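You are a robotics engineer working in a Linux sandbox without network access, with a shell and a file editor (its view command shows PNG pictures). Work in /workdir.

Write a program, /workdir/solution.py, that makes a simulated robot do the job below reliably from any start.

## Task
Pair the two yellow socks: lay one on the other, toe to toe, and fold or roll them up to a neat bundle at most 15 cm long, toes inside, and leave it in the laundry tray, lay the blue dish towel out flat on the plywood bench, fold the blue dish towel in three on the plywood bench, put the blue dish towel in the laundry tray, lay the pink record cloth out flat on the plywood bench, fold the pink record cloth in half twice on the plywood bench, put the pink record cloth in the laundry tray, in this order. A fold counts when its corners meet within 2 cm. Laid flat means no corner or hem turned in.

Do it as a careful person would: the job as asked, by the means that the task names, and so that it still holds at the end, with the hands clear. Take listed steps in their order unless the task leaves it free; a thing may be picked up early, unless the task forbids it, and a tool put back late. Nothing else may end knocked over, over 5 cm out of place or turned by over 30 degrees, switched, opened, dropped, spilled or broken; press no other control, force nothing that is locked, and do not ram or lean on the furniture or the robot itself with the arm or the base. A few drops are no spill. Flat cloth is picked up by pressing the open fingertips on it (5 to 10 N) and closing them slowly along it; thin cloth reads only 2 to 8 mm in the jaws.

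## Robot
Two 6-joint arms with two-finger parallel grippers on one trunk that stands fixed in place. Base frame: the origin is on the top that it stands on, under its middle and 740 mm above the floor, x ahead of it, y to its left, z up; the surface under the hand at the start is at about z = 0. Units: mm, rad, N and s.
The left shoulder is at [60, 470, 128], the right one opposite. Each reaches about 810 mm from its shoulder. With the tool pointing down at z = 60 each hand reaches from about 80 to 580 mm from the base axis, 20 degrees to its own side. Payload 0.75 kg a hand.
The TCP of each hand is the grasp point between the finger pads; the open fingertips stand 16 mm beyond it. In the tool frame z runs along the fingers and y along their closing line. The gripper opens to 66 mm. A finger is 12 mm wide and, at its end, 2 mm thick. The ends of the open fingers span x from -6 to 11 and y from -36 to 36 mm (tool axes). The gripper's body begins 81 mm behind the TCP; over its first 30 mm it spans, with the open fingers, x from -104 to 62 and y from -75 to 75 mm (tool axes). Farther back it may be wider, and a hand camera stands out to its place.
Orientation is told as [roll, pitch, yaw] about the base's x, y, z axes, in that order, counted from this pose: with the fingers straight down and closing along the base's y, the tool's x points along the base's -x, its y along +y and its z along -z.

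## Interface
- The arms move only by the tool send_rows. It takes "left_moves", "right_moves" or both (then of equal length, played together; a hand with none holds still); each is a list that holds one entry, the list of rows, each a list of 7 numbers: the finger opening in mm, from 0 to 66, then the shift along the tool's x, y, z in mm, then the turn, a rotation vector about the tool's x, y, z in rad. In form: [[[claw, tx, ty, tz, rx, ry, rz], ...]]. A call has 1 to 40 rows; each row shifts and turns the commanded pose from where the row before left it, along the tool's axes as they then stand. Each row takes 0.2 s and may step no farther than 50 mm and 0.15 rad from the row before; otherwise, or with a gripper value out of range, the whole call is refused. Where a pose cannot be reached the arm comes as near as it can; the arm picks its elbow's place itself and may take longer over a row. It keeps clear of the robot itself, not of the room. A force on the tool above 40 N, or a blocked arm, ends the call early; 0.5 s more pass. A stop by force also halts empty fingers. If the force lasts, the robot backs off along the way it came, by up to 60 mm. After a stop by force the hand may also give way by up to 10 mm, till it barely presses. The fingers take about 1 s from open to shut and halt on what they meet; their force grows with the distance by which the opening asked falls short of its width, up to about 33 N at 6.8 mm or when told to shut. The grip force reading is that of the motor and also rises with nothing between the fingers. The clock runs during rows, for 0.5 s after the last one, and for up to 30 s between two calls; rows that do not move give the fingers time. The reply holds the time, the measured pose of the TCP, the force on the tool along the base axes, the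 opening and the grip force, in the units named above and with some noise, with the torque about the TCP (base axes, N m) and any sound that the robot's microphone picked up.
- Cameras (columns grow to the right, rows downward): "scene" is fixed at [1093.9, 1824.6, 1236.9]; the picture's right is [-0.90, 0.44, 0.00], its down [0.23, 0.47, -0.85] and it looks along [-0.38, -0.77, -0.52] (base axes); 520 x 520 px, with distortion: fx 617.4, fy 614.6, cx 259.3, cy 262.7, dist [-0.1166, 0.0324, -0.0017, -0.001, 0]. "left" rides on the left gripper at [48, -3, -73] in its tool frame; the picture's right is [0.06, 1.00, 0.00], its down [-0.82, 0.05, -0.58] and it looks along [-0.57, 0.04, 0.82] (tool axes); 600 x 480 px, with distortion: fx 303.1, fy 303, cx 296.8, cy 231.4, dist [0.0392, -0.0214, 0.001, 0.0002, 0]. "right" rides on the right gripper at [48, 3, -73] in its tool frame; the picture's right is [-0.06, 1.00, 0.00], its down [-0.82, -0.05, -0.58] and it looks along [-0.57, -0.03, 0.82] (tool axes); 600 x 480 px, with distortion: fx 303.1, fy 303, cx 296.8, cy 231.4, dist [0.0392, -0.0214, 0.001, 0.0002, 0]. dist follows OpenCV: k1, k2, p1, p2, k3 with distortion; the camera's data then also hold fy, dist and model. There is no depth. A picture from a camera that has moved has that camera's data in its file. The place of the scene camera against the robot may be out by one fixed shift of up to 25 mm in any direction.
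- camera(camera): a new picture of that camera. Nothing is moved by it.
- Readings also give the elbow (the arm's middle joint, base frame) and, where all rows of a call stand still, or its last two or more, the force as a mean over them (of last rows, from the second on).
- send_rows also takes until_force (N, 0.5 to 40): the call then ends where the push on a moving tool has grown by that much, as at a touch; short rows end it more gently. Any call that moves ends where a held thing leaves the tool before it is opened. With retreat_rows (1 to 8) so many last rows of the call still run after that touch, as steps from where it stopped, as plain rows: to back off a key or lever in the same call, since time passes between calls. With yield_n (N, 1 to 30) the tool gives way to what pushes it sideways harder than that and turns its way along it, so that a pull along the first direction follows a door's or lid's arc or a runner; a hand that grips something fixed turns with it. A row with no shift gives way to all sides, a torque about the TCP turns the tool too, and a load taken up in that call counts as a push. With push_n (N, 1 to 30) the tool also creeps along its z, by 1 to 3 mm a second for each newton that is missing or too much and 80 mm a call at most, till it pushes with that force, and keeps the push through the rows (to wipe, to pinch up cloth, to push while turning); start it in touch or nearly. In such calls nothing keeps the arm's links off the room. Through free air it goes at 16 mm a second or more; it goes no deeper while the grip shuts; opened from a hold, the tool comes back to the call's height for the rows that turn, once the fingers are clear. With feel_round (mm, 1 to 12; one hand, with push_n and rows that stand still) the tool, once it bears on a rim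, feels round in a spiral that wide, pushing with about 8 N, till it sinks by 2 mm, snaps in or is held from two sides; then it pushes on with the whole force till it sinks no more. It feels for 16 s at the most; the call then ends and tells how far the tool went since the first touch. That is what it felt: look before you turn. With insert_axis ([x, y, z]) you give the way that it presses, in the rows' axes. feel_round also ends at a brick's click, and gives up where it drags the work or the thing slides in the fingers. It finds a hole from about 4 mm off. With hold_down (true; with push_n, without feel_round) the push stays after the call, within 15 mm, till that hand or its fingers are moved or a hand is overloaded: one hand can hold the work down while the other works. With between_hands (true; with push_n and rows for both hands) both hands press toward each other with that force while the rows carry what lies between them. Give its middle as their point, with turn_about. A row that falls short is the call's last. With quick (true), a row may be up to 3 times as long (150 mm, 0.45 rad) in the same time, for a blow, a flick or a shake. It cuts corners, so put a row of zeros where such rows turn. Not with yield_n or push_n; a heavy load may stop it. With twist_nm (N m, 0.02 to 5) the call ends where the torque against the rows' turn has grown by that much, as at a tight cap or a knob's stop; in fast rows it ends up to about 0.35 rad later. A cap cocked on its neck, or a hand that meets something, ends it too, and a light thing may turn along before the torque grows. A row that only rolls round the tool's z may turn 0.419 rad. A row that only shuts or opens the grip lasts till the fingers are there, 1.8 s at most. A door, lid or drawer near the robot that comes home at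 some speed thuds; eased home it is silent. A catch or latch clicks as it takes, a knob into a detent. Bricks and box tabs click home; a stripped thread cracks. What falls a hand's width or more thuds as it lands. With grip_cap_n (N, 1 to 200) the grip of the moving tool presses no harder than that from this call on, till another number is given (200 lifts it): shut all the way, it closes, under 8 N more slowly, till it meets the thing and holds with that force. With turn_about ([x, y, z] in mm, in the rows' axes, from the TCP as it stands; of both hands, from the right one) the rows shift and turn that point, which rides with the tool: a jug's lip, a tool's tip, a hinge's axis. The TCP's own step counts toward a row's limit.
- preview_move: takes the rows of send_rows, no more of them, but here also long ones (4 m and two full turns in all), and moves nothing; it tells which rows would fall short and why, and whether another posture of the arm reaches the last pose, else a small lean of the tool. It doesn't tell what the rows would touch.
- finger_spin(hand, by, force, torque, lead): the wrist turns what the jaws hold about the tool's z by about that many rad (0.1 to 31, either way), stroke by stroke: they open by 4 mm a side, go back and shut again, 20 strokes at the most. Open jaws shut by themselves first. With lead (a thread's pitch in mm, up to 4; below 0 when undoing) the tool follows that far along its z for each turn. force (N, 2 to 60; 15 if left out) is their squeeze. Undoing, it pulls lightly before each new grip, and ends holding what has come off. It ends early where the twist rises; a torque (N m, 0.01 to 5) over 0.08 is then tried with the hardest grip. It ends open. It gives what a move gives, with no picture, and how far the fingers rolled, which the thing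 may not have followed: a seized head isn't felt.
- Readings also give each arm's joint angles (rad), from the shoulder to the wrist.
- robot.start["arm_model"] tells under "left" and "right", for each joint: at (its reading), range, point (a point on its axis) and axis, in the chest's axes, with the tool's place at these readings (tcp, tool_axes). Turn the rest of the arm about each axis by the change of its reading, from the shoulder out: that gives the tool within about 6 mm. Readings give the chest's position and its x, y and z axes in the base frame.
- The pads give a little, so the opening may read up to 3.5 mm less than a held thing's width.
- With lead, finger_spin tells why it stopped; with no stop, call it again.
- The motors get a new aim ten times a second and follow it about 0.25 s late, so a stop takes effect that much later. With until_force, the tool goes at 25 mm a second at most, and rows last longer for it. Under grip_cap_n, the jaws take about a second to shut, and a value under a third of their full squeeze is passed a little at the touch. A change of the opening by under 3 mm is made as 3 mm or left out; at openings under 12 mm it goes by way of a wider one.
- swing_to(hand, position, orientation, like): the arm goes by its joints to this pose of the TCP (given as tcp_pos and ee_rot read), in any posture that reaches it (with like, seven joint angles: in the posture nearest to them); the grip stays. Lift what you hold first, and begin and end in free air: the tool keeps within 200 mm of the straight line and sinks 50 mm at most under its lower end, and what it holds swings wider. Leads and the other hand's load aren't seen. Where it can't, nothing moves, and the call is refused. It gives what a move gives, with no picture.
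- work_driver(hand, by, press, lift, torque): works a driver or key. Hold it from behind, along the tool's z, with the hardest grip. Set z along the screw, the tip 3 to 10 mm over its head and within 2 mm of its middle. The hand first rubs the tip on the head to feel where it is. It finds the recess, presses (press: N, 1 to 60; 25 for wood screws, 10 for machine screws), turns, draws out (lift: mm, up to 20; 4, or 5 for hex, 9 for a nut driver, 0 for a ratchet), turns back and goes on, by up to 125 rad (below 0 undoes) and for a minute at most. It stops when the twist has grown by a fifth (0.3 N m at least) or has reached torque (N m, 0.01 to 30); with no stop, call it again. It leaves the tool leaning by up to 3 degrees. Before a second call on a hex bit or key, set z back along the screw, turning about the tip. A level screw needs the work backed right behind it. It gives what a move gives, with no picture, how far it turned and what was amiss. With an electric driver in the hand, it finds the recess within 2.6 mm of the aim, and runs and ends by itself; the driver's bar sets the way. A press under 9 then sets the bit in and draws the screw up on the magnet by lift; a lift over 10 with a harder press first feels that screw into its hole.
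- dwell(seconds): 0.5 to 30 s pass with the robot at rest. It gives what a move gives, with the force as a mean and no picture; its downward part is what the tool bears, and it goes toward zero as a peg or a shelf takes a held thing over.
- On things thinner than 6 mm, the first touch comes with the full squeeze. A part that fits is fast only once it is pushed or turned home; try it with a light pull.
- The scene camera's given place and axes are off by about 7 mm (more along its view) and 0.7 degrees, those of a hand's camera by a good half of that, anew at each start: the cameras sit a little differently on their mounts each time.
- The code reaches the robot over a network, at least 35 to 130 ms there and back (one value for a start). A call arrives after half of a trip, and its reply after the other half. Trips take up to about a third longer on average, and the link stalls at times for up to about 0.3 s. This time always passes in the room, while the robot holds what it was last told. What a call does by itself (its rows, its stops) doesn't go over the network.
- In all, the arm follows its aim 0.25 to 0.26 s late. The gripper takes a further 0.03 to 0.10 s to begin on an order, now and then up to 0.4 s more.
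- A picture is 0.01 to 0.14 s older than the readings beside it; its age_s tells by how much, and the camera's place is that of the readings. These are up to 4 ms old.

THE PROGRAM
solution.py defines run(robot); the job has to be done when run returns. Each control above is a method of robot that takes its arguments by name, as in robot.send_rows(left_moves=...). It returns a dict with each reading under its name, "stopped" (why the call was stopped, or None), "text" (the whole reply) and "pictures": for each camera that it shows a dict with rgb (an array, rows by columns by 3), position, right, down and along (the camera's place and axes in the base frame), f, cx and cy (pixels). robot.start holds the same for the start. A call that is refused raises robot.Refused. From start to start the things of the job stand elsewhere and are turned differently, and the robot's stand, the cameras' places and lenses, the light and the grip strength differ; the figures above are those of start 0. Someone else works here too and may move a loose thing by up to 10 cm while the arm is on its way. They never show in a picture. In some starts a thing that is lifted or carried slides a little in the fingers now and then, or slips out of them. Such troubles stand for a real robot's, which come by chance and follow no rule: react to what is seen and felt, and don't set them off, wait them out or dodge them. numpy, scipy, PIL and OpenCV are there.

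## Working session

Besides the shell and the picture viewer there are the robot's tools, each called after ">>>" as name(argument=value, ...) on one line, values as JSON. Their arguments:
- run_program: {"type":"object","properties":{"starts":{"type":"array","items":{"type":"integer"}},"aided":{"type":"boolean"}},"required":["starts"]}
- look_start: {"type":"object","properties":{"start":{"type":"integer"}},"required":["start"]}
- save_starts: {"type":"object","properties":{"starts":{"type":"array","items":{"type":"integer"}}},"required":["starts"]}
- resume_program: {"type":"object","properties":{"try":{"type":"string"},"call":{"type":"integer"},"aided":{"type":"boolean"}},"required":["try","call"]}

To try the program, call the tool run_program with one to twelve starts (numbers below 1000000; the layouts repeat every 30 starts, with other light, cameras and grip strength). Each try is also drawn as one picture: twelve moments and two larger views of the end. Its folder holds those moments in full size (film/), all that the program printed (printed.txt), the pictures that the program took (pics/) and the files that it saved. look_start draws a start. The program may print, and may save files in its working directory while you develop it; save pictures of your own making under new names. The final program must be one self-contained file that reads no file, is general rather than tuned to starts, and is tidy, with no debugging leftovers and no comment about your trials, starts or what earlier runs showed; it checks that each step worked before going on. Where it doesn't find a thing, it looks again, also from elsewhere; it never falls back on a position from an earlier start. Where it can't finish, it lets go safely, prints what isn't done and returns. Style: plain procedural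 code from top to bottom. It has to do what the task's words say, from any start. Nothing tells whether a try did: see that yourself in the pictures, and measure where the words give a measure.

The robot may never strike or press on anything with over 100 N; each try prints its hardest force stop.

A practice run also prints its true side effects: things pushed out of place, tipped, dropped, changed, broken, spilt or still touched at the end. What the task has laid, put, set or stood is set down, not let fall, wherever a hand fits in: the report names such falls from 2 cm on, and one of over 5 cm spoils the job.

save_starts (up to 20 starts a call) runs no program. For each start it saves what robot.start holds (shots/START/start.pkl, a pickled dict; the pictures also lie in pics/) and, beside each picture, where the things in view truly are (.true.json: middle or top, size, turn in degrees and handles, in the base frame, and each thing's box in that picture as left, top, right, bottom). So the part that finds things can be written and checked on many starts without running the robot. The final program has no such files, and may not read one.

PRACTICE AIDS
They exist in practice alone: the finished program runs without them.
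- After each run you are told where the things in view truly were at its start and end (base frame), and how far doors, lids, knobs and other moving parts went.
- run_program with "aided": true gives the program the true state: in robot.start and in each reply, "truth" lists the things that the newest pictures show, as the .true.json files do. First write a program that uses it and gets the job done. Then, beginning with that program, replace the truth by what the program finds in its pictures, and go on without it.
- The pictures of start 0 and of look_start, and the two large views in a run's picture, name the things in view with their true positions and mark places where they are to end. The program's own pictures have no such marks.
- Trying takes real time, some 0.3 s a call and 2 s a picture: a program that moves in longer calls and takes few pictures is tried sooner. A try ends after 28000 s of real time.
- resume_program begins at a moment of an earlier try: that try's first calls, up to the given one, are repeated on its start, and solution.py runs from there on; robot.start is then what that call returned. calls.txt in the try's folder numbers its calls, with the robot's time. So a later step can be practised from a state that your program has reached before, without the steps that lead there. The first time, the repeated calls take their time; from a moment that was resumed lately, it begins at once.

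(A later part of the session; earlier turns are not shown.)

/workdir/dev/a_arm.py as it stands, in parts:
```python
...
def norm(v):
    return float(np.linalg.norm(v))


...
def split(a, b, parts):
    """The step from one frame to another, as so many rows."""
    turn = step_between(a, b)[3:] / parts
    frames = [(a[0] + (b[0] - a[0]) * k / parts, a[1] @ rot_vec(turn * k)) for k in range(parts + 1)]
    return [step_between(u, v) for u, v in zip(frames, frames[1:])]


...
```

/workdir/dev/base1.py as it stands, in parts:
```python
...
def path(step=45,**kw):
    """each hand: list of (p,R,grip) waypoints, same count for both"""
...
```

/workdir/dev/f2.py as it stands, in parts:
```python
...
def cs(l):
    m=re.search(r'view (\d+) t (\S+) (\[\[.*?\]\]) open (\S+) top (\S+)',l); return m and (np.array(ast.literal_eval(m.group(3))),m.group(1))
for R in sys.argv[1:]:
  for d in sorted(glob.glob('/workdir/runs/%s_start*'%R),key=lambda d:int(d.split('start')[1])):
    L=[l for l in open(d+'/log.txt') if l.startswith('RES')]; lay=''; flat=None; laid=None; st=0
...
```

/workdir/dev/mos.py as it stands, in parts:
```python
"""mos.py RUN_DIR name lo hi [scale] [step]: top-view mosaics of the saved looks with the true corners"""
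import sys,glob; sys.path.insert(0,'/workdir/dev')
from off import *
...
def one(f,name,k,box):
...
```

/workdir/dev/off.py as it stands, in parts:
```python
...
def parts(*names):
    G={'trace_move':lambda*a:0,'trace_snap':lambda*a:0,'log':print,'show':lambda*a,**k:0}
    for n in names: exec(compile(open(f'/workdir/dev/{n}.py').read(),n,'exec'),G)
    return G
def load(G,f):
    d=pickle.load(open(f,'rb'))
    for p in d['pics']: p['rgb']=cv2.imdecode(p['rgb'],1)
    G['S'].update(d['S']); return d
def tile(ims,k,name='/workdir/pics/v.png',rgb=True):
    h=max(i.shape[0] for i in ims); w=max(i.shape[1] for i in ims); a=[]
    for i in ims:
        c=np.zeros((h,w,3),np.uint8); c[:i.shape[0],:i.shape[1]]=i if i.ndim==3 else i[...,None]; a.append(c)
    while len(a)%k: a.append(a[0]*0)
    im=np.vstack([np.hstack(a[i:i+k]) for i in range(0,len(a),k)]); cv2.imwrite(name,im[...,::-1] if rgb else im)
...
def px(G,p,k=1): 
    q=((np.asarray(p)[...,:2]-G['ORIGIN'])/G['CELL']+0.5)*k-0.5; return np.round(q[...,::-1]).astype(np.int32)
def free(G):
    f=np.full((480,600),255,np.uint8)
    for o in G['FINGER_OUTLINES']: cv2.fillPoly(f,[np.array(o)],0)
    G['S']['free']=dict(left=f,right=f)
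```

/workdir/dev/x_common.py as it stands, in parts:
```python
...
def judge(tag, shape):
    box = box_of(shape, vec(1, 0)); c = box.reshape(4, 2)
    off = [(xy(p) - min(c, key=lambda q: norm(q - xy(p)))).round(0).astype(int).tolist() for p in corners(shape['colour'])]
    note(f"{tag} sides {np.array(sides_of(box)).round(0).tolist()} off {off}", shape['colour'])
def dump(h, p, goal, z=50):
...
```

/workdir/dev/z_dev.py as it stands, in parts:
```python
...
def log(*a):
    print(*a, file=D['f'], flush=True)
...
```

```bash
cd /workdir/dev; cat > fv.py <<'E'
"""fv.py RUN start colour t0 t1 ...: flatten steps with the grips chosen"""
import sys,glob,re,pickle; sys.path.insert(0,'/workdir/dev')
import mos; from off import *
G=mos.G; ims=[]; R=sys.argv[1]
for a in sys.argv[2:]:
    s,name,t0,t1=a.split(':'); L=[l for l in open(f'/workdir/runs/{R}_start{s}/log.txt') if l.startswith('RES')]
    idx=[i for i,l in enumerate(L) if l.split()[1]=='flatten' and float(t0)<=float(re.search(r' t (\S+)',l).group(1))<=float(t1)]
    for i in idx:
        v=int(re.search(r'view (\d+)',L[i]).group(1)); f=glob.glob(f'/workdir/runs/{R}_start{s}/v{v:03d}*.pkl')[0]
        c=[t for n,w in pickle.load(open(f,"rb"))["truth"].items() if name in n for t in w][0]["centre"]; h=230 if name=='pink' else 290
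        box=[max(c[0]-h,-38),max(c[1]-h,-598),c[0]+h,c[1]+h]; m=mos.one(f,name,1,box); o=px(G,box[:2]); txt=L[i].split()[4]; pin=0
        for l in L[i+1:]:
            w=l.split()
            if w[1] in('flatten','skew','fold'): break
            nums=[np.array([float(x) for x in q.split(',')]) for q in re.findall(r'array\(\[([^\]]*)\]\)',l)]
            if w[1]=='hold' and nums:
                txt+=' h'+w[2]
                for k in (0,2): cv2.line(m,tuple((px(G,nums[k])-o).tolist()),tuple((px(G,nums[k]-52*nums[k+1])-o).tolist()),(0,0,255),2)
            if w[1]=='trail': txt+=' tr'+w[2][0]; cv2.line(m,tuple((px(G,nums[0])-o).tolist()),tuple((px(G,nums[0]-58*nums[1])-o).tolist()),(0,0,0),2)
            if w[1]=='lay': txt+=' %s%s'%(w[2][0],w[3])
            if w[1]=='lost': txt+=' lost'
            if w[1]=='pinch': pin+=1
        cv2.putText(m,txt+' p%d'%pin,(3,m.shape[0]-6),0,0.5,(0,0,0),1); ims.append(m)
tile(ims,1900//max(i.shape[1] for i in ims))
E
python3 fv.py 037 163:pink:259:530 150:pink:40:290 151:pink:317:536 157:pink:40:470 159:pink:40:270
```

```text
(no output)
```

View /workdir/pics/v.png

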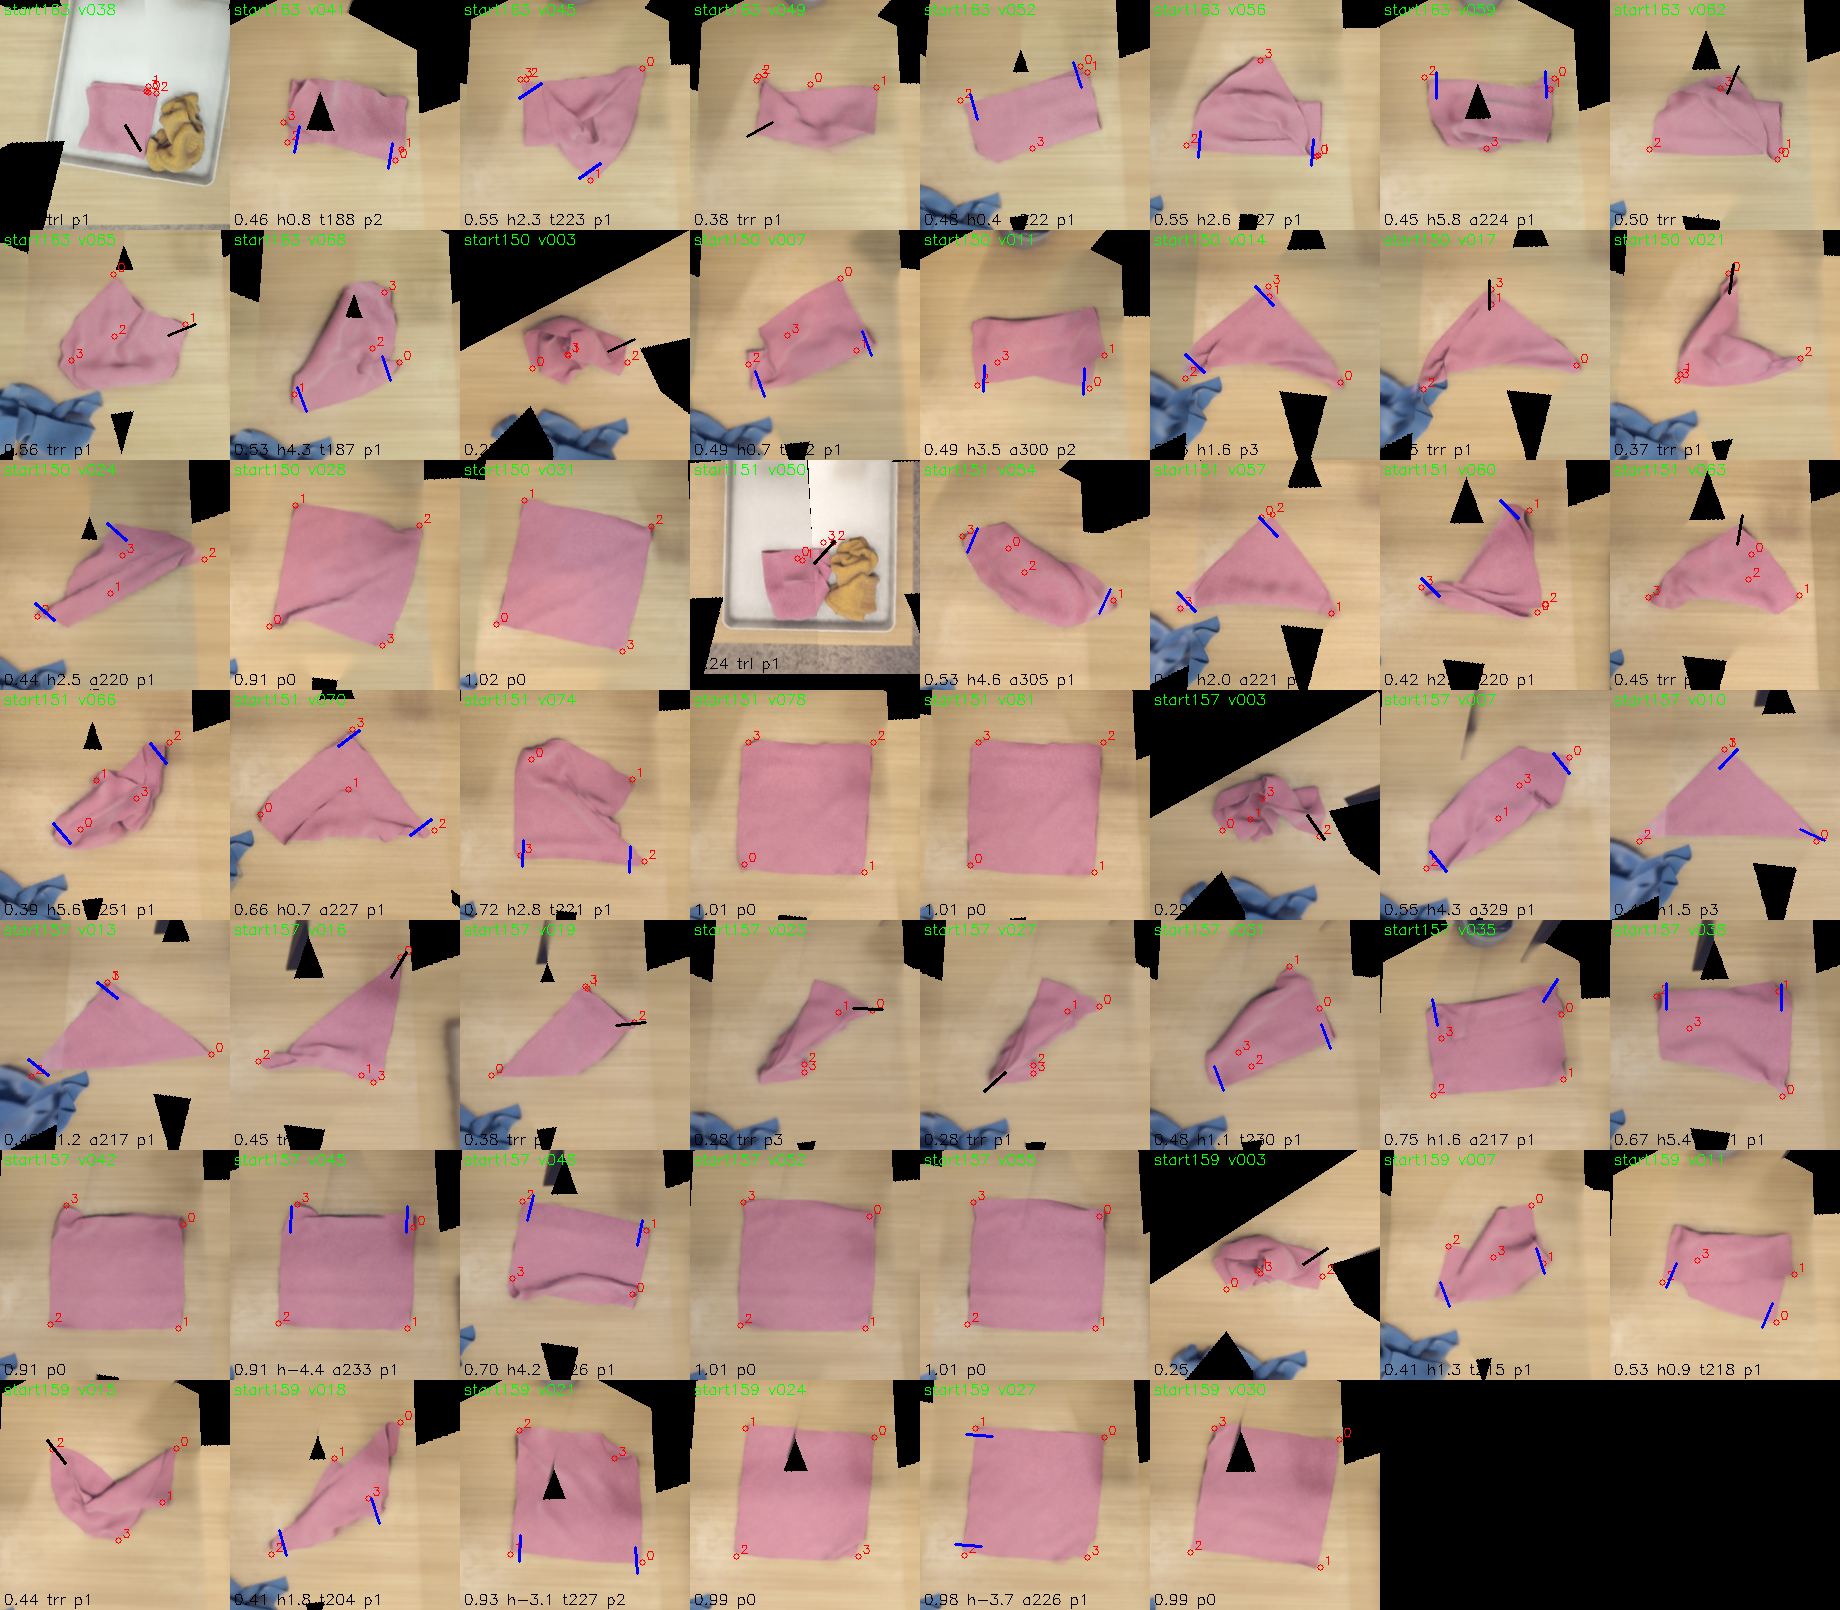

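```bash
cd /workdir/dev; cat > ft.py <<'E'
import re,glob,sys,numpy as np,ast,pickle; sys.path.insert(0,'/workdir/dev')
from off import *
G=parts('a_arm','b_cam','d_see'); free(G); G['log']=lambda*a:0; rows=[]
for R in sys.argv[1:]:
  for d in sorted(glob.glob('/workdir/runs/%s_start*'%R)):
    L=[l for l in open(d+'/log.txt') if l.startswith('RES')]
    for i,l in enumerate(L[:-2]):
        w=l.split()
        if w[1]=='flatten' and float(w[4])>0.88 and L[i+1].split()[1]=='flat?':
            m=re.search(r'view (\d+) t (\S+) (\[\[.*?\]\]) open (\S+) top (\S+)',l); c=np.array(ast.literal_eval(m.group(3)),float); v=int(m.group(1))
            blue=max(np.linalg.norm(a-b) for a in c for b in c)>420
            dd=load(G,glob.glob(d+'/v%03d*'%v)[0]); s=G['patches'](dd['pics'],'blue' if blue else 'pink',2.0)[0]; box=G['box_of'](s,np.array([1.,0]))
            dents=sorted(round(G['dent'](s,b)) for b in box.reshape(4,2)); sz=np.array(G['sides_of'](box)); sz=sz[np.argsort(-sz.mean(1))]
            full=np.array([402,277] if blue else [259,259]); short=(full[:,None]-sz).round().astype(int).ravel().tolist()
            off=sorted(round(min(np.linalg.norm(p[:2]-b) for b in box.reshape(4,2))) for p in c)
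            rows.append((blue,float(w[4]),'%s:%-3d %s open %s dents %s short %s trueoff %s %s'%(d[-12:].replace('_start',':').lstrip('s/'),v,w[4],m.group(4),dents[2:],short,off[2:],'ACC' if L[i+2].split()[1] in('skew','fold') else '')))
for r in sorted(rows): print('B' if r[0] else 'P',r[2].replace(', ',','))
E
python3 ft.py 037
```

```text
P 037:150:28  0.91 open 0.87 dents [13,17] short [-11,16,36,8] trueoff [17,36] 
P 037:152:17  0.91 open 0.88 dents [4,7] short [27,-3,33,-3] trueoff [7,19] 
P 037:157:42  0.91 open 0.85 dents [11,13] short [-3,-9,30,31] trueoff [20,35] 
P 037:157:45  0.91 open 0.85 dents [10,10] short [-5,-9,37,31] trueoff [25,36] 
P 037:165:33  0.91 open 0.89 dents [9,10] short [5,12,17,15] trueoff [18,25] 
P 037:165:54  0.91 open 0.86 dents [12,16] short [-1,-2,45,0] trueoff [18,29] 
P 037:165:21  0.92 open 0.89 dents [7,8] short [8,-2,21,18] trueoff [8,21] ACC
P 037:165:31  0.92 open 0.89 dents [8,15] short [6,6,18,15] trueoff [19,29] 
P 037:159:21  0.93 open 0.9 dents [13,22] short [21,-8,4,15] trueoff [12,52] 
P 037:165:13  0.93 open 0.9 dents [10,15] short [-3,15,0,23] trueoff [8,14] 
P 037:165:19  0.93 open 0.9 dents [7,17] short [0,-2,18,20] trueoff [8,33] 
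P 037:165:15  0.94 open 0.9 dents [8,9] short [-4,15,6,17] trueoff [7,9] 
P 037:152:20  0.96 open 0.91 dents [5,5] short [12,0,13,1] trueoff [7,11] ACC
P 037:165:47  0.96 open 0.92 dents [9,14] short [7,-5,-1,25] trueoff [15,27] 
P 037:154:10  0.97 open 0.94 dents [6,23] short [8,-5,10,-1] trueoff [5,34] 
P 037:155:77  0.97 open 0.95 dents [9,11] short [-3,-5,-1,24] trueoff [9,34] 
P 037:155:80  0.97 open 0.93 dents [6,13] short [-4,-4,-11,35] trueoff [14,35] 
P 037:165:50  0.97 open 0.92 dents [9,15] short [9,-8,-5,24] trueoff [17,27] 
P 037:152:62  0.98 open 0.94 dents [5,7] short [3,4,9,-1] trueoff [4,5] ACC
P 037:159:27  0.98 open 0.96 dents [11,20] short [-3,2,5,1] trueoff [7,14] 
P 037:165:41  0.98 open 0.94 dents [9,23] short [1,-7,13,3] trueoff [5,30] 
P 037:165:43  0.98 open 0.94 dents [9,17] short [3,-8,17,-1] trueoff [6,24] 
P 037:154:12  0.99 open 0.96 dents [4,6] short [8,-2,8,1] trueoff [5,7] ACC
P 037:154:54  0.99 open 0.98 dents [5,9] short [1,4,4,5] trueoff [8,10] ACC
P 037:159:24  0.99 open 0.97 dents [10,18] short [-5,6,-1,3] trueoff [8,11] 
P 037:159:30  0.99 open 0.97 dents [7,13] short [0,2,3,4] trueoff [9,13] ACC
P 037:151:17  1.01 open 0.97 dents [6,17] short [-4,-3,-5,8] trueoff [14,19] 
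P 037:151:19  1.01 open 0.97 dents [7,14] short [0,-5,-2,7] trueoff [13,16] 
P 037:151:78  1.01 open 0.98 dents [9,15] short [0,-4,-2,4] trueoff [13,21] 
P 037:151:81  1.01 open 0.98 dents [11,11] short [1,-5,-4,6] trueoff [12,17] ACC
P 037:155:84  1.01 open 0.98 dents [9,12] short [-7,-1,0,1] trueoff [11,16] ACC
P 037:157:52  1.01 open 0.96 dents [11,13] short [-4,-10,-4,12] trueoff [12,22] 
P 037:157:55  1.01 open 0.96 dents [12,12] short [-6,-7,-4,9] trueoff [15,25] ACC
P 037:163:14  1.01 open 0.98 dents [8,9] short [-5,1,0,-1] trueoff [11,12] ACC
P 037:165:56  1.01 open 0.97 dents [6,19] short [-5,-2,13,-9] trueoff [7,32] ACC
P 037:150:31  1.02 open 0.97 dents [8,9] short [-3,-3,4,-3] trueoff [7,7] ACC
P 037:151:23  1.02 open 0.99 dents [7,11] short [-4,-1,1,-2] trueoff [11,12] ACC
P 037:162:71  1.02 open 0.94 dents [5,14] short [6,-13,3,-4] trueoff [8,17] 
P 037:162:73  1.04 open 0.96 dents [5,12] short [-1,-10,1,-7] trueoff [9,14] ACC
B 037:168:30  0.94 open 0.93 dents [8,15] short [-3,31,5,12] trueoff [6,15] 
B 037:168:26  0.95 open 0.94 dents [9,12] short [-6,30,2,11] trueoff [5,9] 
B 037:155:42  0.98 open 0.96 dents [8,10] short [-9,20,1,3] trueoff [7,10] 
B 037:168:21  0.98 open 0.98 dents [16,19] short [0,-9,1,16] trueoff [12,26] 
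B 037:155:35  0.99 open 0.97 dents [10,17] short [9,-16,-5,15] trueoff [9,23] 
B 037:155:45  0.99 open 0.97 dents [7,12] short [-8,19,1,0] trueoff [8,12] 
B 037:167:23  0.99 open 0.98 dents [7,10] short [-8,8,14,1] trueoff [10,20] 
B 037:155:37  1.00 open 1.0 dents [6,13] short [6,-9,-1,4] trueoff [9,18] 
B 037:155:50  1.00 open 0.98 dents [13,14] short [-12,3,1,6] trueoff [22,25] ACC
B 037:167:27  1.00 open 0.99 dents [2,7] short [-14,2,12,4] trueoff [8,9] 
B 037:162:30  1.01 open 0.96 dents [7,8] short [20,-1,-8,-9] trueoff [11,20] 
B 037:168:42  1.01 open 0.99 dents [9,12] short [-10,-10,2,9] trueoff [14,15] ACC
B 037:167:32  1.02 open 0.98 dents [3,7] short [-2,-1,-2,1] trueoff [7,7] ACC
B 037:167:64  1.02 open 0.98 dents [8,12] short [-2,-8,-1,1] trueoff [11,13] 
B 037:167:68  1.02 open 0.98 dents [6,9] short [-3,-7,-3,2] trueoff [8,11] ACC
B 037:162:33  1.04 open 0.98 dents [5,7] short [1,-6,-6,-5] trueoff [10,12] ACC
```

```bash
cd /workdir/dev; mkdir -p old9; cp a_arm.py b_cam.py c_hand.py d_see.py e_cloth.py f_sock.py g_run.py old9/; cat ed.py; cat x7.py; cat dry.py | head -70; grep -n "put_in_tray" f_sock.py; cat build.py
```

```text
def sub(f,a,b,n=1):
    s=open(f).read(); assert s.count(a)>=1,(f,a); open(f,'w').write(s.replace(a,b) if n==0 else s.replace(a,b,n))
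def cut(f,a,b,new):
    s=open(f).read(); i=s.index(a); j=s.index(b,i); open(f,'w').write(s[:i]+new+s[j:])
a_,b_,c,d,e,f,g='a_arm.py','b_cam.py','c_hand.py','d_see.py','e_cloth.py','f_sock.py','g_run.py'
def main(robot):
    s, pics = setup(robot); log('RES', s)
    import sys
    if 'pink' in sys.argv:
        sh = find('pink', overview())[0]; sh['line'] = sh['line'] + np.outer(sh['line'][:, 0] - 300, [0, 0.08]); square_up(sh); fold_in_half(sh)
    if 'edge' in sys.argv:
        sh = find('pink', look_at(vec(400, -440)))[0]; fold_over(sh); has_size(sh, IN_FOUR)
"""dry run against a kinematic stand-in with a still, painted bench, to catch crashes"""
import sys,pickle,json,os,numpy as np,runpy,cv2
from scipy.spatial.transform import Rotation as Rot
s=sys.argv[1]; st=pickle.load(open(f'/workdir/shots/{s}/start.pkl','rb'))
st['truth']=json.load(open(f'/workdir/shots/{s}/pics/000_scene.true.json'))['things']
os.makedirs('/tmp/dry',exist_ok=True); os.chdir('/tmp/dry')
g=runpy.run_path('/workdir/solution.py'); G=g['run'].__globals__
R0=np.diag([-1.,1,-1])
bench=np.zeros((900,1400,3),np.uint8); bench[:]=(190,160,115); bench[:,:150]=(90,90,95)
def paint(pts,c): cv2.fillPoly(bench,[np.int32([(y+700,x) for x,y in pts])],c)
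paint([(280,280),(630,280),(630,600),(280,600)],(225,225,225))
for a in sys.argv[2:]:
    if a=='blue': paint([(160,-130),(560,-130),(560,145),(160,145)],(60,100,160)); paint([(250,-200),(330,-200),(330,-380),(250,-380)],(175,95,115))
    if a=='pink': paint([(190,-65),(440,-65),(440,185),(190,185)],(175,95,115))
    if a=='half': paint([(212,-95),(342,-95),(342,165),(212,165)],(175,95,115))
    if a=='edge': paint([(335,-590),(465,-590),(465,-330),(335,-330)],(175,95,115))
    if a=='heap': paint([(520,-180),(620,-240),(600,-400),(550,-447),(500,-330)],(60,100,160)); paint([(250,-200),(330,-170),(350,-380),(250,-380)],(175,95,115))
    if a=='sock':
        paint([(250,-200),(330,-200),(330,-380),(250,-380)],(175,95,115))
        cv2.polylines(bench,[np.int32([(y+700,x) for x,y in [(420,-165),(330,-51),(400,120)]])],False,(200,160,50),75)
        cv2.polylines(bench,[np.int32([(y+700,x) for x,y in [(170,-30),(180,230)]])],False,(200,160,50),65)
def frames(r,h): return np.array(r[h+'_tcp_pos'],float),Rot.from_euler('xyz',r[h+'_ee_rot']).as_matrix()@R0
class Robot:
    Refused=RuntimeError
    def __init__(s): s.start=st; s.r=dict(st,text='')
    def send_rows(s,**k):
        r=dict(s.r)
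        for h in ('left','right'):
            for row in k.get(h+'_moves',[[]])[0]:
                m=3 if k.get('quick') else 1
                assert np.linalg.norm(row[1:4])<=50*m and np.linalg.norm(row[4:])<=0.15*m and 0<=row[0]<=66,row
                p,R=frames(r,h); p=p+R@row[1:4]; R=R@Rot.from_rotvec(row[4:]).as_matrix()
                r[h+'_tcp_pos']=p; r[h+'_ee_rot']=Rot.from_matrix(R@R0).as_euler('xyz'); q=G['inverse'](h,p,R); q[[0,3,5]]*=-G['SIDE'][h]
                r[h+'_joint angles']=np.insert(q,2,0); r[h+'_opening']=max(row[0],2); r[h+'_contact_force']=[0,0,10]; r[h+'_gripper_force']=20*(row[0]==0)
        r['time_s']=round(r['time_s']+0.55+0.2*len(k.get('left_moves',k.get('right_moves'))[0]),1); s.r=r; return r
    def swing_to(s,**k): return s.r
    def camera(s,camera):
        if camera=='scene': return st
        c=dict(st['pictures'][camera]); p0,R_0=frames(st,camera); p,R=frames(s.r,camera); M=R@R_0.T
        c['position']=p+M@(np.array(c['position'])-p0)
        for k in ('right','down','along'): c[k]=M@c[k]
        u,v=np.meshgrid(np.arange(600.),np.arange(480.)); d=((u-c['cx'])/c['f'])[...,None]*c['right']+((v-c['cy'])/c['f'])[...,None]*c['down']+c['along']
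        P=c['position']+d*(c['position'][2]/np.maximum(-d[...,2:],1e-3)); c['dist']=[0]*5
        c['rgb']=cv2.remap(bench,np.float32(P[...,1]+700),np.float32(P[...,0]),1)
        return dict(pictures={camera:c},truth=st['truth'])
def cal(p):
    f=np.full((480,600),255,np.uint8)
    for o in G['FINGER_OUTLINES']: cv2.fillPoly(f,[np.array(o)],0)
    G['S']['free']=dict(left=f,right=f)
G['calibrate']=cal; G['keep']=lambda*a:0
def lw(p): G['S']['wood']={h:np.log(np.array([192,117])/162) for h in ('left','right')}
G['learn_bench']=lambda p:(lw(p),G['S'].update(bench=np.ones((410,650),bool)))
g['run'](Robot())
232:            bundle = put_in_tray(bundle, 85, 90, 1, 15.0, 50)
import sys,pickle,numpy as np,glob,os,json,base64,re,cv2
parts=[a for a in sys.argv[1:] if '=' not in a]
if len(parts)==1: parts='a_arm b_cam d_see c_hand e_cloth f_sock z_dev x_common'.split()+parts
opt=dict(a.split('=',1) for a in sys.argv[1:] if '=' in a)
src=''.join(open(f'/workdir/dev/{p}.py').read() for p in parts)
src+='\nREF='+open('/workdir/dev/ref.json').read()+'\n'
if 'state' in opt:
    st={}
    for key in opt['state'].split(','):
        run,v=key.split(':'); f=sorted(glob.glob(f'/workdir/runs/{run}/v*.pkl'))[int(v)-1 if int(v)>0 else int(v)]
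        d=pickle.load(open(f,'rb')); n=d['n']+d.get('n0',0)
        t=[float(l.split()[1]) for l in open(f'/workdir/runs/{run}/calls.txt') if l.split()[0]==str(n)]
        st[key]=(base64.b64encode(pickle.dumps((d['S'],d['truth'],n,[]))),np.r_[d['S']['sent']['left'][0],d['S']['sent']['right'][0]].round().tolist(),t[0]); print(key,'resume at call',n,t)
    src+='STATE='+repr(st)+'\n'
if 'tune' in opt: src+='TUNE.update('+opt['tune']+')\n'
open('/workdir/solution.py','w').write(src)
```

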